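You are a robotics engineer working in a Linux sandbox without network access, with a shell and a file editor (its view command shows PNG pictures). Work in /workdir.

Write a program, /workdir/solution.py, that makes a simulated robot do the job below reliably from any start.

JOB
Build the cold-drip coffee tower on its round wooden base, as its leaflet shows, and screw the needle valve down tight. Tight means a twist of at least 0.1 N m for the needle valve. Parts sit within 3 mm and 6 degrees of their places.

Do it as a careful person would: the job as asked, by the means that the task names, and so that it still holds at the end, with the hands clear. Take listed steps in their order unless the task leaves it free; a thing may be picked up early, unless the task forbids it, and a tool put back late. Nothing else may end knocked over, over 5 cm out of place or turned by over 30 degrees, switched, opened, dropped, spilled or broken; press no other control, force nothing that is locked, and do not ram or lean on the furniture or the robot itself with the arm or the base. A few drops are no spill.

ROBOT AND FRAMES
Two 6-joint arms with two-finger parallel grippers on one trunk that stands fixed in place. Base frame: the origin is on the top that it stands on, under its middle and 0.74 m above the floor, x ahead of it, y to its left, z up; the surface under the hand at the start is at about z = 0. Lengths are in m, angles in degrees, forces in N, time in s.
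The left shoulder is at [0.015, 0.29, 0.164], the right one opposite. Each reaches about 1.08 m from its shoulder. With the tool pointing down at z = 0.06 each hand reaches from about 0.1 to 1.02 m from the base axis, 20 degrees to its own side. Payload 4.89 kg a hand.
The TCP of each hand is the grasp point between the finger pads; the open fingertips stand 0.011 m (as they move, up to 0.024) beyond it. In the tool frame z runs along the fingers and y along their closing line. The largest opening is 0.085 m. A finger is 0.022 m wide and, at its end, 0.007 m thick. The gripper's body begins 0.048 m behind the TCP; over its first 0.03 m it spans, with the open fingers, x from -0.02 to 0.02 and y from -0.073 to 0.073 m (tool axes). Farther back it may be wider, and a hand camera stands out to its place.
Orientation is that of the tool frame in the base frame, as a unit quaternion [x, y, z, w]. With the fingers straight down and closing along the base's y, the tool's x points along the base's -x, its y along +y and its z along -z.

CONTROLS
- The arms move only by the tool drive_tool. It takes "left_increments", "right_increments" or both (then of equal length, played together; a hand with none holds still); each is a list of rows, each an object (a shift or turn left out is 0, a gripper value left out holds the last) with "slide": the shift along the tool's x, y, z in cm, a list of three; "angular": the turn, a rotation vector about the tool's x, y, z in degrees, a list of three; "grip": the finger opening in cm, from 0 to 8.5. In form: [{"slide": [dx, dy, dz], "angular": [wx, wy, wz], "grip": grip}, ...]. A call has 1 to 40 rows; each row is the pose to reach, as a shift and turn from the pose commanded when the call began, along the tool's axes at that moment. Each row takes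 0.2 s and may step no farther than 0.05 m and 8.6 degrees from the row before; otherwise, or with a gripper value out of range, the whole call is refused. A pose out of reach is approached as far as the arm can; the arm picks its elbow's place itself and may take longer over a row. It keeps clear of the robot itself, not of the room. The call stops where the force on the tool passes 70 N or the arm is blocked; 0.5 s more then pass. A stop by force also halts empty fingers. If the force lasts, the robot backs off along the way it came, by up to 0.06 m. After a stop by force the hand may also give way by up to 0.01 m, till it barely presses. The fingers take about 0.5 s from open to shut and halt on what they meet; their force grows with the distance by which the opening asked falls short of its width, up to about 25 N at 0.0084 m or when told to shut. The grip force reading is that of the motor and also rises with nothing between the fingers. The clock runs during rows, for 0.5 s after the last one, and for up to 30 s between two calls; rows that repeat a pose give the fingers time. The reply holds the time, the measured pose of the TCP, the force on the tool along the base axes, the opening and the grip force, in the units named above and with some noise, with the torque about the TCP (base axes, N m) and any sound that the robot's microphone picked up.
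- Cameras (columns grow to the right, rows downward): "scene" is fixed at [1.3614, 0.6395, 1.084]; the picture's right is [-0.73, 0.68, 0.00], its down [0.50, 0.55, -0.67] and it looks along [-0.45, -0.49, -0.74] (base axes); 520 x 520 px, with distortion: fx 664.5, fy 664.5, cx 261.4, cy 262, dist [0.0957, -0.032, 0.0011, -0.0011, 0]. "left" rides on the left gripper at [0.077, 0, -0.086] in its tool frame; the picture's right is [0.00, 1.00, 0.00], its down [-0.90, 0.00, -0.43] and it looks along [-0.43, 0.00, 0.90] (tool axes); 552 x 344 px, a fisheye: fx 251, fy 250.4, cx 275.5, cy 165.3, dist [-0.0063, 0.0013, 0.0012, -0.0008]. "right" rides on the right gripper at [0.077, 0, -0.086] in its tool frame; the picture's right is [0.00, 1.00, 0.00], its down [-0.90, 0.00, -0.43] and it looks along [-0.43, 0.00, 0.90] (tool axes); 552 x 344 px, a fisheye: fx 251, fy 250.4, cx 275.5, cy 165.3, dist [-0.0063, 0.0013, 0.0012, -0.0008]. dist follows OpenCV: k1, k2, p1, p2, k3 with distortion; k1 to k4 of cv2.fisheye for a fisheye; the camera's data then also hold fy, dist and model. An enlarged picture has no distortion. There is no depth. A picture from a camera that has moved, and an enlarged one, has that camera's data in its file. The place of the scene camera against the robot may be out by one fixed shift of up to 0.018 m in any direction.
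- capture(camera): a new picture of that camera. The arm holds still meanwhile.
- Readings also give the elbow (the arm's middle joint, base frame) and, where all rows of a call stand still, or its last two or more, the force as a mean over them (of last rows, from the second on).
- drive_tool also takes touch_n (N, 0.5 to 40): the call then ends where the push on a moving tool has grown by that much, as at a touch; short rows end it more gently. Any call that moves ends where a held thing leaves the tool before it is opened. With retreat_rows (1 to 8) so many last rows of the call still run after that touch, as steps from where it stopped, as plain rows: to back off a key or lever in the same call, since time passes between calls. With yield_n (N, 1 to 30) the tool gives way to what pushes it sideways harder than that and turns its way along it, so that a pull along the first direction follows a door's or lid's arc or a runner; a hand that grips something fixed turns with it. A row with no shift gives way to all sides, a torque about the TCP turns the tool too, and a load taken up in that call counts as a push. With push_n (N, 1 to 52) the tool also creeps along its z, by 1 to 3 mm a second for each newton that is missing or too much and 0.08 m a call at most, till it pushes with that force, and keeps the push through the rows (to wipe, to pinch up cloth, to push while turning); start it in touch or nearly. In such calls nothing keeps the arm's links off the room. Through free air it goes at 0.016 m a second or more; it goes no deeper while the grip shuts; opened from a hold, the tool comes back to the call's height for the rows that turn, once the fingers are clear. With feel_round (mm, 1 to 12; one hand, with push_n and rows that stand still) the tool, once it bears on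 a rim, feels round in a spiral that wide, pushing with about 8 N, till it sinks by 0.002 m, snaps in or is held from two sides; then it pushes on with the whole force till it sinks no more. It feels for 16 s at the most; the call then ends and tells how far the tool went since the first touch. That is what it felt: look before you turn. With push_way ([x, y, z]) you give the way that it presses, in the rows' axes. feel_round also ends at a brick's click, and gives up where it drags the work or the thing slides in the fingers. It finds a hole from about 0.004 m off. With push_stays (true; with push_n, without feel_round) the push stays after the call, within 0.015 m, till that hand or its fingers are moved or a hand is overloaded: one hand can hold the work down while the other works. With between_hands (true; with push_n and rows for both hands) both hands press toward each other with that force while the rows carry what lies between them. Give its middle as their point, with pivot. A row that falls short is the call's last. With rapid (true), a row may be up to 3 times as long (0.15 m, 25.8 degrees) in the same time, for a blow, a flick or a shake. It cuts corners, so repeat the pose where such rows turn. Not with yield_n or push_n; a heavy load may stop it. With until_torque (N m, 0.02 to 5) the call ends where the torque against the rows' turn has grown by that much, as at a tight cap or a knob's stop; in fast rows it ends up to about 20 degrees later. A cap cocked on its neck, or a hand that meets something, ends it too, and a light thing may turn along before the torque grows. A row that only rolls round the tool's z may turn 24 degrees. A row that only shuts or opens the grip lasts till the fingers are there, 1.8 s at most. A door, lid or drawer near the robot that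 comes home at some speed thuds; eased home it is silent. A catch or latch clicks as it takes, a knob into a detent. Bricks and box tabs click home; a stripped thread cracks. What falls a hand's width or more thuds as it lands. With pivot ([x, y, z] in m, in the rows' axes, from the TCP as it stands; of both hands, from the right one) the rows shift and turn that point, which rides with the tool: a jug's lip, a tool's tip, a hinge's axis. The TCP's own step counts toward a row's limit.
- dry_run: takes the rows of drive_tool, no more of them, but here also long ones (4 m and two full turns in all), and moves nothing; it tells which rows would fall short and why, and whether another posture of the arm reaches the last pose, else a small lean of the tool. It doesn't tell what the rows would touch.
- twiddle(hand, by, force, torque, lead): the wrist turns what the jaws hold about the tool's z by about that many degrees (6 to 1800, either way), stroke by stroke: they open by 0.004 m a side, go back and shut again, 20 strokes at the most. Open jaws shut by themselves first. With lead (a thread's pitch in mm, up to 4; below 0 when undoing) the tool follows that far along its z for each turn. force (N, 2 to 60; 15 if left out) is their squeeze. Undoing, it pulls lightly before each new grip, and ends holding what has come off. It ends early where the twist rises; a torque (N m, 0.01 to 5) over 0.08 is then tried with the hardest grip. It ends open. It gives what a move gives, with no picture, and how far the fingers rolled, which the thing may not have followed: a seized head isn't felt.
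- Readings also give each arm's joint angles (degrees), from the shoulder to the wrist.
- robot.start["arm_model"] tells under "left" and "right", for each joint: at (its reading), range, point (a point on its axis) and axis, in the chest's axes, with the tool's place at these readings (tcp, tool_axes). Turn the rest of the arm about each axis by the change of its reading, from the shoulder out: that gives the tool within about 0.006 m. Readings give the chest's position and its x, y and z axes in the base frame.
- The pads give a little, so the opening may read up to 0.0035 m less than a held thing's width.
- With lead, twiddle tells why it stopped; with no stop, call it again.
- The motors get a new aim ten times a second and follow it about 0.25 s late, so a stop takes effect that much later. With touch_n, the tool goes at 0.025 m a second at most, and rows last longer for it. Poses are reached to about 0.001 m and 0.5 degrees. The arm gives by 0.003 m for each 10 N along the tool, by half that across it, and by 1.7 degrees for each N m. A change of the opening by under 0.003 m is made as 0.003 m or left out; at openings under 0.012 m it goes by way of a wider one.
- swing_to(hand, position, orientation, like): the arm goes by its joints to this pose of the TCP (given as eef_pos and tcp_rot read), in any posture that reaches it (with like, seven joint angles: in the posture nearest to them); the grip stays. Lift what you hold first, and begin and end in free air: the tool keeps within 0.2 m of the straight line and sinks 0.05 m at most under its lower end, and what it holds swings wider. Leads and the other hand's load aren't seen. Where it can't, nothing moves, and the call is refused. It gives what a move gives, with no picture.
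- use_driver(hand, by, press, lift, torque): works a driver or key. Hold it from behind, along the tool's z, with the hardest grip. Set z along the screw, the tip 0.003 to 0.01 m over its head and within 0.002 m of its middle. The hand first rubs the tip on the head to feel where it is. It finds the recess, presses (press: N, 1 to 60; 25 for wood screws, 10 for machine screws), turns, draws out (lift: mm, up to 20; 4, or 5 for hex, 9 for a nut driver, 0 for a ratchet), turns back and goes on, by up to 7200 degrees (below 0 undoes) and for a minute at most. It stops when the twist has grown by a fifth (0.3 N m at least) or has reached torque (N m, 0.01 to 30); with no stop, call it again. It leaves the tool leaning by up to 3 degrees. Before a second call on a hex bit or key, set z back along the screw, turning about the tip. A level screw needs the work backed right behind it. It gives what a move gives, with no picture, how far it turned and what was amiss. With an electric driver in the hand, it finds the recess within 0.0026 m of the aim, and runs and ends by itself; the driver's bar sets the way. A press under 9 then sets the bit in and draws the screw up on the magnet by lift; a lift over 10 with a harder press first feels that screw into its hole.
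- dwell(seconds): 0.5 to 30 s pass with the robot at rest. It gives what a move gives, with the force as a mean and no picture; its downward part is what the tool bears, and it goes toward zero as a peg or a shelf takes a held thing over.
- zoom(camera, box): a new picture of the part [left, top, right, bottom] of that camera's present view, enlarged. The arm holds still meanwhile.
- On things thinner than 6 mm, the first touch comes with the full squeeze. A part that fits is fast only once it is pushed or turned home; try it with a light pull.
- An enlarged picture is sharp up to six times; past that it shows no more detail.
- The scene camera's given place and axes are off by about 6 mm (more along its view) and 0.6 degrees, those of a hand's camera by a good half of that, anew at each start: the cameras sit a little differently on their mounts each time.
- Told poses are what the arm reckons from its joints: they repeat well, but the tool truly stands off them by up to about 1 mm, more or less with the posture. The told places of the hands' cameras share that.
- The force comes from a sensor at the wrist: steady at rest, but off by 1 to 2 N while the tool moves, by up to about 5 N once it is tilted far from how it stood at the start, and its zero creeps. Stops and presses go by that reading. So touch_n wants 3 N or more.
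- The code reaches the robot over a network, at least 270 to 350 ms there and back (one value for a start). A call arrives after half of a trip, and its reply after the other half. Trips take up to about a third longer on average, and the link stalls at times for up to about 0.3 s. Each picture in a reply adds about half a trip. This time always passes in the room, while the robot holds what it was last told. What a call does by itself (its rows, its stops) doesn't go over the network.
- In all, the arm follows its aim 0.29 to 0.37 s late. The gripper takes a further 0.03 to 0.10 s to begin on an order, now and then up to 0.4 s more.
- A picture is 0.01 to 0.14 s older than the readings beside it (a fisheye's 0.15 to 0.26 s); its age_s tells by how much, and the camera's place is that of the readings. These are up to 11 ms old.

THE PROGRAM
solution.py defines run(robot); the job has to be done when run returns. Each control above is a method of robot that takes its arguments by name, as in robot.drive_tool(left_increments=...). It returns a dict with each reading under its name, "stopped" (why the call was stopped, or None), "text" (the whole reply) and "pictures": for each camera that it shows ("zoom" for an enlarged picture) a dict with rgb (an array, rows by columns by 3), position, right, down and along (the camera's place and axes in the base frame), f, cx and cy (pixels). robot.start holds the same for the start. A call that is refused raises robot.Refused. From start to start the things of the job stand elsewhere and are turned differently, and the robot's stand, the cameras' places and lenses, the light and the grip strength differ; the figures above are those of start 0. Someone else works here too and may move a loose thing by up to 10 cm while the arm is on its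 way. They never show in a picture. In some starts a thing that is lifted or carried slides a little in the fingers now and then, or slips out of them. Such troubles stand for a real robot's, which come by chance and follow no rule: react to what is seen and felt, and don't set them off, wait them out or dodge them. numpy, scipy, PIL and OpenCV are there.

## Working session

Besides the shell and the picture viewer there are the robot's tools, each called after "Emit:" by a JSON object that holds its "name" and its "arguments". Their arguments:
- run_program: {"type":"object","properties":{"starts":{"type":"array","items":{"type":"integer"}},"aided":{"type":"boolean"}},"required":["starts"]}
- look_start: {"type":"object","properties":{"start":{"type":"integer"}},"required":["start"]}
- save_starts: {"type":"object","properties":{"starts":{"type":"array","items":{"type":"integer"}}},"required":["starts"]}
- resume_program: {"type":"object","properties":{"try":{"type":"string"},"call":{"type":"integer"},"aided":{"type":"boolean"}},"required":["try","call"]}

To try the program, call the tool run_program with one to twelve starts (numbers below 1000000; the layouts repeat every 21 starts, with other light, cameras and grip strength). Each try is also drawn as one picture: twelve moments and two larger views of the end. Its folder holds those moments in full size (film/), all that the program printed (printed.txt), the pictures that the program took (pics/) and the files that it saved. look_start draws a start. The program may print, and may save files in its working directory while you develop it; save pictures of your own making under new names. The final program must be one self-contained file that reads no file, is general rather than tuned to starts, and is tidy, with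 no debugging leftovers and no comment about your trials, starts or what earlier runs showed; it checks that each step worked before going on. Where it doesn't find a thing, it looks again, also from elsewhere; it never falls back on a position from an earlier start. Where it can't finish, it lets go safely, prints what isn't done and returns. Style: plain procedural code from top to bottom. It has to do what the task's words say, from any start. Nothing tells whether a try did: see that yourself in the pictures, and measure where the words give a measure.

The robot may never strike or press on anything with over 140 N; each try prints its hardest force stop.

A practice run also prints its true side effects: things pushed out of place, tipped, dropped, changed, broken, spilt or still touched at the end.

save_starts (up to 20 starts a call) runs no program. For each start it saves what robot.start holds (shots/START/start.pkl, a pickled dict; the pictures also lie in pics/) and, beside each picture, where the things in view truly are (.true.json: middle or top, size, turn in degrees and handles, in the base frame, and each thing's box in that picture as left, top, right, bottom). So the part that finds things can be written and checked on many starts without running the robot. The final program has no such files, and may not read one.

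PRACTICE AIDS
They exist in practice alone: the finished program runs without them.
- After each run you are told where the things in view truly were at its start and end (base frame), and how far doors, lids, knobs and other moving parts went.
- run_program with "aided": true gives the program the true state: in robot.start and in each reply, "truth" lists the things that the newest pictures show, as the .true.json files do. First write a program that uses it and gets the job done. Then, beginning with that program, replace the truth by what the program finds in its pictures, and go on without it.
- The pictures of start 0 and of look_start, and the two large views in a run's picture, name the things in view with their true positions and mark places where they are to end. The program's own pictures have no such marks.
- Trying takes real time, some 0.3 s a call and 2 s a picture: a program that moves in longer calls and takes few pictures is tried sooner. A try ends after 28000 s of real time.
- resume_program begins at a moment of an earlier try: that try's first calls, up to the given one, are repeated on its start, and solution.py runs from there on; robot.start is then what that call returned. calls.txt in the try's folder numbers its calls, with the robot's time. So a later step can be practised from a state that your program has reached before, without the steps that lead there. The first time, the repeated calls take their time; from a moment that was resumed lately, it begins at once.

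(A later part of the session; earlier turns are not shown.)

Emit:
{"name": "resume_program", "arguments": {"try": "runs/011_start5", "call": 42, "aided": true}}

```text
start 5: the program crashed; ended at 264 s after 114 calls; force stops 0; side effects: none; picture: runs/012_start5/film.png
truly, at the start (base frame, m): tower base middle [0.827, -0.011, 0.01], turned 88.0 degrees; tower post middle [0.733, -0.193, 0.07], turned 90.0 degrees; tower post middle [0.687, -0.319, 0.07], turned 90.0 degrees; tower post middle [0.687, -0.277, 0.07], turned 90.0 degrees; tower post middle [0.687, -0.235, 0.07], turned 90.0 degrees; tower post middle [0.687, -0.193, 0.07], turned 90.0 degrees; tower post middle [0.687, -0.151, 0.07], turned 90.0 degrees; brass finial middle [0.911, -0.318, 0.013], turned 27.0 degrees; brass finial middle [0.847, -0.307, 0.013], turned 56.0 degrees; brass finial middle [0.95, -0.344, 0.013], turned -51.0 degrees; tower ring middle [0.901, 0.35, 0.01], turned -83.0 degrees; tower ring middle [0.718, 0.3, 0.01], turned 95.0 degrees; small carafe middle [0.724, 0.138, 0.036], turned -77.0 degrees; drip funnel middle [0.851, 0.219, 0.009], turned -139.0 degrees; amber coffee chamber middle [0.837, 0.119, 0.033], turned 87.0 degrees; stemmed filter middle [0.94, -0.119, 0.027], turned -88.0 degrees
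truly, at the end (base frame, m): tower base middle [0.827, -0.011, 0.01], turned 88.0 degrees; tower post middle [0.852, -0.059, 0.068], turned 107.0 degrees; tower post middle [0.687, -0.319, 0.07], turned 90.0 degrees; tower post middle [0.687, -0.277, 0.07], turned 90.0 degrees; tower post middle [0.687, -0.235, 0.07], turned 90.0 degrees; tower post middle [0.772, -0.008, 0.068], turned 107.0 degrees; tower post middle [0.856, 0.036, 0.068], turned 116.0 degrees; brass finial middle [0.911, -0.318, 0.013], turned 27.0 degrees; brass finial middle [0.847, -0.307, 0.013], turned 56.0 degrees; brass finial middle [0.95, -0.344, 0.013], turned -51.0 degrees; tower ring middle [0.826, -0.011, 0.125], turned -32.0 degrees; tower ring middle [0.718, 0.3, 0.01], turned 95.0 degrees; small carafe middle [0.827, -0.012, 0.052], turned -11.0 degrees; drip funnel middle [0.826, -0.013, 0.09], turned -141.0 degrees; amber coffee chamber middle [0.826, -0.012, 0.14], turned 74.0 degrees; stemmed filter middle [0.94, -0.119, 0.027], turned -88.0 degrees
64 view 0.75 d=[-0.3 1.5 -1.2] rot=[-0.9 -0.3 1.6] at [826.6 -10.6 137.7]
  023 seat post agree 0.64 view 0.19 d=[0.7 1.2 -0.0] rot=[0.0 0.0 0.0] at [857.0 36.5 10.5]
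  024 seat post agree 0.00 view 0.00 d=[0.0 0.0 0.0] rot=[0.0 0.0 0.0] at [852.2 -58.9 10.5]
  025 seat post agree 0.00 view 0.00 d=[0.0 0.0 0.0] rot=[0.0 0.0 0.0] at [773.4 -8.9 10.5]
      136 drive l touch_n z=142.4 F=[0.4 0.3 1.8] M=[-0.10 -0.12 0.03] w=47.2 g=29 
  short [-1.1 -0.7 -1.0] merit=0.984 turn=0 short=0
      137 dwell l seconds z=142.3 F=[0.1 0.6 2.3] M=[-0.14 -0.14 0.02] w=47.2 g=30 
      138 drive l  z=142.2 F=[0.2 0.1 0.1] M=[-0.02 0.01 0.01] w=54.8 g=0 
  026 done ring agree 0.65 view 0.91 d=[-0.3 -0.4 -1.3] rot=[-0.5 0.1 -0.1] at [827.3 -10.8 113.7]
plan chamber merit=0.976 hand=left turn=120 opening=0.069 lift=0.035 lean=-10 shallow=0 taking=1 setting=1
   @call 140 t 234.2
  027 look chamber agree 0.62 view 1.00 d=[0.4 1.2 -1.8] rot=[0.0 0.0 0.0] at [837.8 119.0 -1.8]
      144 drive l touch_n z=66.9 F=[-0.1 -0.1 -0.6] M=[0.01 -0.04 0.01] w=69.6 g=0 
      145 drive l  z=67.1 F=[-0.7 0.0 2.0] M=[-0.02 -0.06 -0.01] w=54.0 g=30 
  028 hold chamber agree 0.61 view 0.96 d=[0.3 0.8 -2.3] rot=[-0.5 0.7 -0.1] at [827.3 -10.9 147.2]
  029 seat ring agree 0.60 view 0.47 d=[-0.6 -0.4 -1.1] rot=[0.0 0.0 -0.5] at [827.0 -10.8 113.9]
      152 drive l touch_n z=174.3 F=[0.4 -0.1 -0.6] M=[0.05 0.02 0.00] w=54.0 g=30 
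  short [-1.1 -1.1 -2.1] merit=0.999 turn=290 short=0
      153 dwell l seconds z=174.3 F=[-0.1 0.1 -0.9] M=[0.01 -0.03 0.00] w=54.0 g=30 
      154 drive l  z=174.2 F=[-0.1 -0.2 -0.4] M=[0.04 -0.05 0.00] w=61.2 g=0 
  030 done chamber agree 0.62 view 0.97 d=[-0.7 -0.6 -1.2] rot=[0.2 0.2 -0.0] at [826.2 -11.4 105.8]
plan filter None
   @call 156 t 262.8
Traceback (most recent call last):
  File "solution.py", line 4, in run
    job=resume(robot,'/workdir/runs/011_start5/job0042.pkl'); build(job)
                                                              ~~~~~^^^^^
  File "/workdir/src/k_act.py", line 143, in build
    if not take(job, thing, plan):
           ~~~~^^^^^^^^^^^^^^^^^^
  File "/workdir/src/k_act.py", line 39, in take
    hand, kind = plan["hand"], thing["kind"]
                 ~~~~^^^^^^^^
TypeError: 'NoneType' object is not subscriptable
```

```bash
cd /workdir; ls; wc -l src/*
```

```text
__pycache__
dev.py
devjob.py
devrun.py
devvis.py
kin.py
mont.py
pics
py
runs
shots
solution.py
src
start0
tmp
   16 src/a_head.py
   84 src/b_arm.py
   69 src/c_parts.py
  131 src/d_room.py
   78 src/e_move.py
  239 src/f_sight.py
   15 src/g_look.py
  160 src/h_find.py
  109 src/i_plan.py
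   38 src/j_survey.py
  146 src/k_act.py
 1085 total
```

```bash
cd /workdir; cat src/a_head.py src/b_arm.py src/c_parts.py src/d_room.py src/e_move.py
```

```text
import cv2
import numpy as np
from scipy import ndimage
from scipy.optimize import least_squares
from scipy.sparse.csgraph import dijkstra
from scipy.spatial.transform import Rotation

MM = 0.001
UP = np.array([0.0, 0.0, 1.0])
SIDE = {"left": 1.0, "right": -1.0}
OTHER = {"left": "right", "right": "left"}


class Trouble(Exception):
    """A step cannot be finished."""


# ---------------------------------------------------------------- the arms

JOINT_LIMITS = np.array([[-100, 100], [-60, 105], [14, 155], [-60, 265], [15, 165], [-172, 172]], float)
CAMERA_IN_TOOL = np.array([0.077, 0.0, -0.086])


def tool_axes(heading, lean):
    """Tool orientations with a level closing line: the camera stands opposite to the heading,
    and the fingers lean toward the heading (degrees)."""
    heading, lean = np.broadcast_arrays(heading, lean)
    angles = np.stack([heading, 180.0 - lean], -1)
    return Rotation.from_euler("ZY", angles, degrees=True).as_matrix()


def joints_for(hand, p, axes):
    """Joint angles (degrees) for TCP poses, elbow up; NaN where a pose is out of reach."""
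    p, axes = np.atleast_2d(p), np.reshape(axes, (-1, 3, 3))
    s, x, z = SIDE[hand], axes[:, :, 0], axes[:, :, 2]
    d = p - 0.242 * z - [0.06, 0.42 * s, 0.164]
    turn = np.arctan2(d[:, 1], d[:, 0]) + s * np.arcsin(np.minimum(0.134 / np.hypot(d[:, 0], d[:, 1]), 1))
    out = np.c_[np.cos(turn), np.sin(turn), 0 * turn]
    pitch = np.arctan2(-(z * out).sum(1), -z[:, 2])
    link = np.cos(pitch)[:, None] * out - np.sin(pitch)[:, None] * UP
    r, h = ((d - 0.1 * link) * out).sum(1), (d - 0.1 * link)[:, 2]
    bend = np.arccos(np.clip((r * r + h * h - 0.425**2 - 0.392**2) / (2 * 0.425 * 0.392), -1, 1))
    lift = np.arctan2(r, h) - np.arctan2(0.392 * np.sin(bend), 0.425 + 0.392 * np.cos(bend))
    swing = np.pi / 2 + np.arcsin(np.clip(s * (z * np.cross(UP, out)).sum(1), -1, 1))
    roll = -s * np.arctan2((np.cross(-link, x) * z).sum(1), (-link * x).sum(1))
    q = np.degrees(np.c_[-s * turn, lift, bend, lift + bend - pitch, swing, roll])
    q[:, 3] = (q[:, 3] + 76) % 360 - 76
    q[((q < JOINT_LIMITS[:, 0]) | (q > JOINT_LIMITS[:, 1])).any(1)] = np.nan
    return q


def arm_at(hand, q):
    """TCP places, tool axes, and the balls (middles, radii) that wrap the arm's links."""
    s, a = SIDE[hand], np.radians(np.atleast_2d(q))[:, :, None]
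    out = np.cos(a[:, 0]) * [1, 0, 0] - s * np.sin(a[:, 0]) * [0, 1, 0]
    inward = -s * np.cross(UP, out)
    foot = np.array([0.06, 0.42 * s, 0.164]) + 0.007 * inward
    elbow = foot + 0.425 * (np.sin(a[:, 1]) * out + np.cos(a[:, 1]) * UP)
    wrist = elbow + 0.392 * (np.sin(a[:, 1] + a[:, 2]) * out + np.cos(a[:, 1] + a[:, 2]) * UP)
    pitch = a[:, 1] + a[:, 2] - a[:, 3]
    link = np.cos(pitch) * out - np.sin(pitch) * UP
    z = -np.sin(a[:, 4]) * (np.sin(pitch) * out + np.cos(pitch) * UP) + np.cos(a[:, 4]) * inward
    x = -np.cos(a[:, 5]) * link + s * np.sin(a[:, 5]) * np.cross(z, link)
    second = wrist + 0.127 * inward
    third = second + 0.1 * link
    tubes = [(0.6 * elbow + 0.4 * foot + 0.131 * inward, elbow + 0.131 * inward, 0.062, 10),
             (elbow + 0.14 * inward, elbow + 0.01 * inward, 0.058, 6),
             (elbow, wrist, 0.04, 28),
             (wrist - 0.02 * inward, second, 0.042, 8),
             (second - 0.02 * link, third, 0.042, 6),
             (third - 0.02 * z, third + 0.12 * z, 0.042, 8)]
    middles = [u[:, None] + (v - u)[:, None] * np.linspace(0, 1, n)[:, None] for u, v, _, n in tubes]
    radii = np.concatenate([np.full(n, r) for _, _, r, n in tubes])
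    return third + 0.242 * z, np.stack([x, np.cross(z, x), z], -1), np.concatenate(middles, 1), radii


def fingertip(opening):
    """How far the fingertips stand beyond the TCP."""
    return np.sqrt(0.0575**2 - (opening / 2 - 0.0057)**2) - 0.033


def gripper_balls(opening):
    """Balls (x, y, z, radius in the tool frame) that wrap the fingers, the gripper's body and the camera."""
    y, tip = opening / 2, fingertip(opening)
    swing = np.arctan2(0.037, 0.044) - np.arcsin((y - 0.0057) / 0.0575)
    knuckle = np.array([0.0306 + 0.0317 * np.cos(swing - 0.119), -0.0835 + 0.0317 * np.sin(swing - 0.119)])
    side = [(x, y + 0.004, tip - d, 0.004) for x in (-0.007, 0, 0.007) for d in (0.004, 0.012, 0.02, 0.028, 0.036)]
    side += [(x, y + d, tip, 0) for x in (-0.011, 0.011) for d in (0, 0.007)]
    for x in (-1, 1):
        side += [(0.002 * x, y + 0.008, tip - 0.022, 0.006), (0.004 * x, y + 0.011, tip - 0.034, 0.008)]
        for t in (0, 0.5, 1):
            side.append((0.012 * x, (1 - t) * (y + 0.0075) + t * 0.0132, (1 - t) * (tip - 0.0445) - t * 0.0775, 0.008))
        for t in (0, 0.33, 0.67, 1):
            side.append((0.004 * x, *((1 - t) * np.array([y + 0.0255, tip - 0.051]) + t * knuckle), 0.011))
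    side += [(0, 0.016, -0.069, 0.021), (0, 0.035, -0.085, 0.018), (0.083, 0.009, -0.1, 0.024)]
    side = np.array(side)
    body = [(0, 0, -0.097, 0.037), (0, 0, -0.12, 0.039), (0.055, 0, -0.115, 0.02)]
    body += [(-0.05, 0, z, 0.02) for z in (-0.069, -0.085, -0.1)]
    return np.vstack([side, side * [1, -1, 1, 1], body])


# ---------------------------------------------------------------- the parts

# Each part is turned from a profile: (radius, height) in mm, from its foot up the outside and down the inside.
PROFILES = {
    "base": [(0, 0), (68.5, 0), (70, 1.5), (70, 18.5), (68.5, 20), (38.3, 20), (36.8, 18.5), (36.8, 17), (0, 17)],
    "ring": [(24.5, 0), (66.5, 0), (68, 1.5), (68, 18.5), (66.5, 20), (24.5, 20), (23.2, 18.5), (23.2, 1.5)],
    "post": [(0, 0), (4, 0), (5, 1), (5, 9.5), (6.5, 9.5), (7.5, 10.5), (7.5, 103.5), (6.5, 104.5), (5, 104.5), (5, 113), (4, 114), (0, 114)],
    "carafe": [(0, 0), (33, 0), (36, 3), (36, 23), (23, 55), (23, 72), (20, 72), (20, 55), (33, 23), (33, 3), (0, 3)],
    "funnel": [(3.7, 0), (17.2, 0), (19.2, 2), (19.2, 7), (27, 7), (27, 16), (26, 17), (7.5, 13), (3.7, 7)],
    "chamber": [(2, 0), (20.7, 0), (22.25, 1.5), (22.25, 28), (27.5, 28), (27.5, 66), (25, 66), (25, 34), (19.7, 28), (19.7, 2.5), (2, 2.5)],
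    "filter": [(0, 0), (17.5, 0), (18.5, 1), (18.5, 3.5), (17.8, 4.2), (2, 4.2), (2, 42), (6.3, 42), (6.3, 52.5), (4.8, 54), (0, 54)],
    "sieve": [(0, 0), (23, 0), (24.5, 1.5), (24.5, 5), (27.5, 5), (27.5, 8), (27, 8.5), (6, 8.5), (6, 20.5), (4.5, 22), (0, 22)],
    "finial": [(0, 0), (4, 0), (5, 1), (5, 10), (8, 10), (9, 11), (9, 22), (7.4, 25.5), (0, 27)],
    "vessel": [(3, 0), (20.7, 0), (22.25, 1.5), (22.25, 24.4), (29.5, 24.4), (29.5, 77), (27, 77), (27, 30), (19.7, 24), (19.7, 3), (7.5, 3), (7.5, 16), (6.5, 16), (3, 13)],
    "lid": [(3.8, 0), (24.8, 0), (26.3, 1.5), (26.3, 6), (29.3, 6), (29.3, 15.5), (27.8, 17), (5.3, 17), (3.8, 15.5)],
    "needle": [(0, 0), (2, 0), (3, 1), (3, 77), (11.1, 77), (11.1, 89), (10.1, 90), (0, 90)],
}
# The corners of each profile that show as edges even where they are not its outline.
CREASES = {"base": [4, 5, 7], "ring": [4, 5, 6], "post": [9, 10], "carafe": [5, 6], "funnel": [], "chamber": [5, 6], "filter": [7, 9],
           "sieve": [7, 8], "finial": [7], "vessel": [5, 6, 11, 13], "lid": [6, 7, 8], "needle": [6]}
# The three post holes of the base and of a ring, in the part's frame.
HOLES = 0.054 * np.array([[np.cos(a), np.sin(a), 0] for a in np.radians([0, 120, 240])])
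HOLE_RADIUS = 0.0056
GLASS = ("carafe", "chamber", "vessel")


def distance_table(profile):
    """The signed distance to a profile for each half millimetre of radius and height, from 10 mm under its foot."""
    inside = np.zeros((540, 340), np.uint8)
    cv2.fillPoly(inside, [np.round((np.array(profile) + [0, 10]) * 64).astype(np.int32)], 1, shift=4)
    return (ndimage.distance_transform_edt(1 - inside) - ndimage.distance_transform_edt(inside))[::2, ::2] / 4 * MM


DISTANCES = {kind: distance_table(profile) for kind, profile in PROFILES.items()}
RADIUS = {kind: max(r for r, _ in profile) * MM for kind, profile in PROFILES.items()}
HEIGHT = {kind: max(z for _, z in profile) * MM for kind, profile in PROFILES.items()}

# Where on a part (radius, height) its colour shows, and the limits of that colour against the table's:
# the logarithms of brightness, of red over green and of green over blue.
WHITE = ((0.0, 1.0), (-0.14, 0.06), (-0.15, 0.1))
COLOURS = {
    "base": ((20, 17), ((-0.4, 0.8), (-0.14, 0.4), (0.05, 0.6))), "ring": ((40, 20), ((-1.0, 0.35), (0.04, 0.6), (0.0, 0.6))),
    "post": ((3, 95), ((-1.0, 0.6), (-0.1, 0.5), (0.15, 1.3))), "carafe": ((14, 40), ((-0.2, 0.5), (-0.1, 0.03), (-0.08, 0.06))),
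    "funnel": ((18, 14), WHITE), "chamber": ((14, 40), ((-0.8, 0.25), (0.05, 0.5), (0.14, 1.3))),
    "filter": ((11, 4), WHITE), "sieve": ((21, 8), ((-0.2, 0.9), *WHITE[1:])),
    "finial": ((4, 20), ((-0.8, 0.4), (-0.12, 0.4), (0.55, 3.0))), "vessel": ((17, 45), ((-0.7, 0.3), (-0.5, -0.04), (-0.5, -0.03))),
    "lid": ((17, 17), ((0.0, 0.8), (-0.14, 0.3), (-0.04, 0.45))), "needle": ((6, 90), ((-0.8, 0.4), (-0.12, 0.4), (0.4, 3.0))),
}
COUNTS = {"base": 1, "ring": 2, "carafe": 1, "funnel": 1, "chamber": 1, "filter": 1, "sieve": 1, "vessel": 1, "lid": 1, "finial": 3}
# The rack's size, the places of the posts and of the needle in it, and how high their feet stand there.
RACK = np.array([0.092, 0.214, 0.0225])
RACK_PLACES = [("post", -0.023, 0.042 * k, 0.013) for k in range(-2, 3)] + [("post", 0.023, 0.042, 0.013), ("needle", 0.023, 0.084, 0.005)]
LEAFLET_HEIGHT, LEAFLET_LEAN, LEAFLET_FOOT = 0.259, 0.149, 0.195
RADIUS["leaflet"], HEIGHT["leaflet"] = 0.21, LEAFLET_HEIGHT
# The least share of a part's edges that must agree with a picture.
LEAST = {"base": 0.4, "ring": 0.38, "post": 0.35, "carafe": 0.42, "funnel": 0.5, "chamber": 0.36, "filter": 0.42, "sieve": 0.4,
         "finial": 0.42, "vessel": 0.36, "lid": 0.4, "needle": 0.38}
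# Parts that may lie on their side: the height of the foot's middle then, and how the axis rises (degrees).
LYING = {"finial": (0.009, 0), "post": (0.0075, 0), "needle": (0.003, 6), "filter": (0.0178, -13.5)}
# Where a part is pinched: its width there, the lowest height on its axis that the pads cover, the lowest height
# that a pad's corner may reach, and how much higher it can still be held (all in mm).
GRIPS = {"carafe": (46, 56.5, 0, 6), "funnel": (54, 6.5, 2, 3.5), "post": (15, 80, 0, 10), "ring": (47.5, 3, 2.5, 4), "chamber": (55, 45, 0, 10),
         "filter": (12.6, 42, 0, 3), "sieve": (12, 10, 10, 2.5), "finial": (18, 12, 11.7, 2.5), "vessel": (59, 55, 0, 11),
         "lid": (58.6, 7.2, 2, 2), "needle": (22.2, 78.5, 78.5, 2), "base": (33, 3, 2.5, 4)}
# The order of the leaflet: what comes next, the height of its foot over the base's foot, and how deep it goes in (mm).
STEPS = [("carafe", 17, 3), ("funnel", 82, 7), *[("post", 10.5, 9.5)] * 3, ("ring", 115, 9.5), ("chamber", 107, 28), ("filter", 109.5, 63.5),
         ("sieve", 168, 5), *[("post", 125.5, 9.5)] * 3, ("ring", 230, 9.5), *[("finial", 240, 10)] * 3, ("vessel", 225.6, 24.4),
         ("lid", 296.6, 6), ("needle", 241, 73)]

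# ---------------------------------------------------------------- keeping clear

def turned(angle):
    """The turn about the vertical by so many degrees."""
    return Rotation.from_euler("z", angle, degrees=True).as_matrix()


def leaflet_gap(leaflet, points):
    """Distance to the wedge that a standing leaflet and its props fill."""
    local = (points - leaflet["foot"]) @ leaflet["axes"]
    across = np.inf
    for foot in (LEAFLET_LEAN, LEAFLET_LEAN - LEAFLET_FOOT):
        slope = np.array([foot, -LEAFLET_HEIGHT]) / np.hypot(foot, LEAFLET_HEIGHT)
        x, z = local[..., 0], local[..., 2] - LEAFLET_HEIGHT
        along = np.maximum(x * slope[0] + z * slope[1], 0)
        across = np.minimum(across, np.hypot(x - along * slope[0], z - along * slope[1]))
    depth = -z / LEAFLET_HEIGHT
    inside = (x < depth * LEAFLET_LEAN) & (x > depth * (LEAFLET_LEAN - LEAFLET_FOOT))
    return np.hypot(np.where(inside, 0, across), np.maximum(abs(local[..., 1]) - RADIUS["leaflet"], 0))


def thing_gap(thing, points):
    """Distance to a part, or to a block such as the rack."""
    local = (points - thing["foot"]) @ thing["axes"]
    if "block" in thing:
        beyond = abs(local - [0, 0, thing["block"][2] / 2]) - np.array(thing["block"]) / 2
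        return np.linalg.norm(np.maximum(beyond, 0), axis=-1) + np.minimum(beyond.max(-1), 0)
    table = DISTANCES[thing["kind"]]
    r, z = np.hypot(local[..., 0], local[..., 1]) * 2000, local[..., 2] * 2000 + 20
    column, row = np.minimum(r, table.shape[1] - 1), np.clip(z, 0, table.shape[0] - 1)
    return table[(row + 0.5).astype(int), (column + 0.5).astype(int)] + np.hypot(r - column, z - row) / 2000 * 0.8


def held_balls(kind, foot, axes):
    """Points (as balls of no radius) on the outside of a part that has this pose in the tool frame."""
    profile, points = np.array(PROFILES[kind]) * MM, []
    for a, b in zip(profile, profile[1:]):
        if b[1] > a[1] + 0.003 or a[1] == b[1] == 0:
            for r, z in np.linspace(b, a, 1 if a[1] == b[1] else 2 + int((b[1] - a[1]) / 0.022)):
                around = np.linspace(0, 2 * np.pi, int(np.clip(r / 0.002, 5, 24)), endpoint=False)
                points.append(np.c_[r * np.cos(around), r * np.sin(around), z + 0 * around])
    points = np.vstack(points) @ axes.T + foot
    return np.c_[points, np.zeros(len(points))]


def balls_gap(things, points, radii):
    """For each pose, the least distance from its balls to the things."""
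    least = np.full(len(points), 1.0)
    low, high = points.min(1) - 0.16, points.max(1) + 0.16
    for thing in things:
        reach = max(thing["block"]) / 2 if "block" in thing else 0
        near = ((thing["foot"] + reach > low) & (thing["foot"] - reach < high)).all(1)
        if near.any():
            least[near] = np.minimum(least[near], (thing_gap(thing, points[near]) - radii).min(1))
    return least


def clearances(job, hand, q, balls, skip=()):
    """For each posture: the arm's and the hand's distance to everything, and the hand's to the table."""
    p, axes, links, radii = arm_at(hand, q)
    tool = p[:, None] + np.einsum("nij,kj->nki", axes, balls[:, :3])
    things = [t for t in job["things"] + job["blocks"] if t is not job["held"][hand] and not any(t is s for s in skip)]
    things = [t for t in things if t is not job["held"][OTHER[hand]]]
    arm = np.minimum(balls_gap(things, links[:, 36:], radii[36:]), (links[..., 2] - radii).min(1))
    near = balls_gap(things, tool, balls[:, 3])
    for leaflet in job["leaflets"]:
        arm = np.minimum(arm, (leaflet_gap(leaflet, links) - radii).min(1))
        near = np.minimum(near, (leaflet_gap(leaflet, tool[:, ::3]) - balls[::3, 3]).min(1) - 0.005)
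    other_p, _, other_links, _ = arm_at(OTHER[hand], posture(job, OTHER[hand]))
    ours, theirs = np.concatenate([links[:, ::3], p[:, None]], 1), np.vstack([other_links[0, ::3], other_p])
    arm = np.minimum(arm, np.linalg.norm(ours[:, :, None] - theirs, axis=-1).min((1, 2)) - 0.16)
    return arm, near, (tool[..., 2] - balls[:, 3]).min(1)


def hand_balls(job, hand, opening=None):
    """Balls round the hand and what it holds."""
    balls = gripper_balls(job["now"][hand + "_grip_width"] if opening is None else opening)
    held = job["held"][hand]
    return balls if held is None else np.vstack([balls, held_balls(held["kind"], *held["in_hand"])])


def posture(job, hand):
    return np.delete(np.array(job["now"][hand + "_joint angles"], float), 2)


def between(a, b, step=2.0):
    """Postures along the straight way from one to another."""
    count = int(np.max(abs(b - a) * [1.5, 1.5, 1, 0.6, 0.6, 0.25]) / step) + 2
    return a + (b - a) * np.linspace(0, 1, count)[:, None]


def find_route(job, hand, goal, balls):
    """Postures to pass through on a clear way to the goal, or None."""
    start, weights = posture(job, hand), np.array([1.0, 1.0, 0.7, 0.4, 0.4, 0.2])
    room = lambda q: np.min(clearances(job, hand, q, balls), 0)
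    ends = np.array([start, goal])
    at_ends = room(ends)

    def is_clear(a, b):
        q = between(a, b)
        away = np.linalg.norm((q[:, None] - ends) * weights, axis=-1)
        return (room(q) >= np.minimum(0.03, (at_ends - 0.003 + 0.0015 * away).min(1))).all()

    if is_clear(start, goal):
        return [start, goal]
    random = np.random.default_rng(0)
    for spread in (0.5, 1.0, 2.0):
        share = np.clip(random.uniform(-0.3, 1.3, (150, 1)), 0, 1)
        nodes = start + share * (goal - start) + spread * random.normal([0, -14, 0, -8, 0, 0], [4, 8, 10, 14, 7, 20], (150, 6))
        nodes = np.clip(nodes, JOINT_LIMITS[:, 0] + [0, 0, 10, 0, 15, 0], JOINT_LIMITS[:, 1] - [0, 0, 0, 0, 15, 0])
        nodes = np.vstack([ends, nodes[room(nodes) > 0.035]])
        cost = np.linalg.norm((nodes[:, None] - nodes) * weights, axis=-1) + 3
        cost[0, 1] = cost[1, 0] = 0
        passed = set()
        for _ in range(120):
            _, before = dijkstra(cost, indices=1, return_predecessors=True)
            if before[0] < 0:
                break
            way = [0]
            while way[-1] != 1:
                way.append(before[way[-1]])
            for a, b in zip(way, way[1:]):
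                if (a, b) not in passed and not is_clear(nodes[a], nodes[b]):
                    cost[a, b] = cost[b, a] = 0
                    break
                passed.add((a, b))
            else:
                return list(nodes[way])
    return None


# ---------------------------------------------------------------- moving

def ask(job, control, **arguments):
    """Call one of the robot's controls and keep its readings."""
    reply = getattr(job["robot"], control)(**arguments)
    job["now"].update({k: v for k, v in reply.items() if k.startswith(("left_", "right_", "time"))})
    return reply


def tcp(job, hand):
    """The measured place and axes of a hand."""
    now = job["now"]
    return np.array(now[hand + "_eef_pos"]), Rotation.from_quat(now[hand + "_tcp_rot"]).as_matrix()


def angle_between(a, b):
    """The angle (degrees) between two orientations."""
    return np.degrees(np.arccos(np.clip((np.sum(a * b, (-2, -1)) - 1) / 2, -1, 1)))


def play(job, hand, poses, grip=None, **options):
    """Drive through TCP poses, one row each; ends early where the robot stops."""
    for first in range(0, len(poses), 40):
        p0, axes0 = job["aim"][hand]
        rows = [{"slide": (100 * (p - p0) @ axes0).tolist(),
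                 "angular": Rotation.from_matrix(axes0.T @ axes).as_rotvec(degrees=True).tolist()}
                for p, axes in poses[first:first + 40]]
        if grip is not None:
            rows[0]["grip"] = float(np.clip(100 * grip, 0, 8.5))
        reply = ask(job, "drive_tool", **{hand + "_increments": rows}, **options)
        job["aim"][hand] = poses[first:first + 40][-1]
        if reply["stopped"] or "push_n" in options or "yield_n" in options:
            job["aim"][hand] = tcp(job, hand)
            if reply["stopped"]:
                break
    return reply


def straight(start, goal, step=0.03):
    """TCP poses along a straight line, the start left out."""
    (p0, axes0), (p1, axes1) = start, goal
    turn = Rotation.from_matrix(axes0.T @ axes1).as_rotvec()
    count = int(max(np.linalg.norm(p1 - p0) / step, np.degrees(np.linalg.norm(turn)) / 7) + 0.999) or 1
    return [(p0 + (p1 - p0) * t, axes0 @ Rotation.from_rotvec(turn * t).as_matrix()) for t in np.arange(1, count + 1) / count]


def slide(job, hand, p, axes=None, step=0.03, rest=0, **options):
    """Move the TCP in a straight line."""
    poses = straight(job["aim"][hand], (np.array(p, float), job["aim"][hand][1] if axes is None else axes), step)
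    return play(job, hand, poses + poses[-1:] * rest, **options)


def set_grip(job, hand, opening):
    return play(job, hand, [job["aim"][hand]], grip=opening)


def travel(job, hand, p, axes, grip=None):
    """Take a hand to a pose by a way that is clear of everything known."""
    goal = joints_for(hand, p, axes)[0]
    balls = hand_balls(job, hand)
    if grip is not None:
        balls = np.vstack([balls, gripper_balls(grip)])
    route = None if np.isnan(goal).any() else find_route(job, hand, goal, balls)
    if route is None:
        raise Trouble(f"no clear way for the {hand} hand")
    q = np.vstack([between(a, b, 0.25) for a, b in zip(route, route[1:])])
    places, turns = arm_at(hand, q)[:2]
    length = np.r_[0, np.cumsum(np.maximum(np.linalg.norm(np.diff(places, axis=0), axis=1) / 0.042,
                                           angle_between(turns[1:], turns[:-1]) / 7.4))]
    count = int(length[-1]) + 2
    pace = np.cumsum(np.r_[0.6, np.ones(count - 2), 0.4])
    picks = np.searchsorted(length, pace / pace[-1] * length[-1])[:-1]
    reply = play(job, hand, [(places[k], turns[k]) for k in picks] + [(np.array(p, float), axes)] * 2, grip=grip)
    if reply["stopped"]:
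        raise Trouble(f"the {hand} arm was stopped on its way")
    return reply
```

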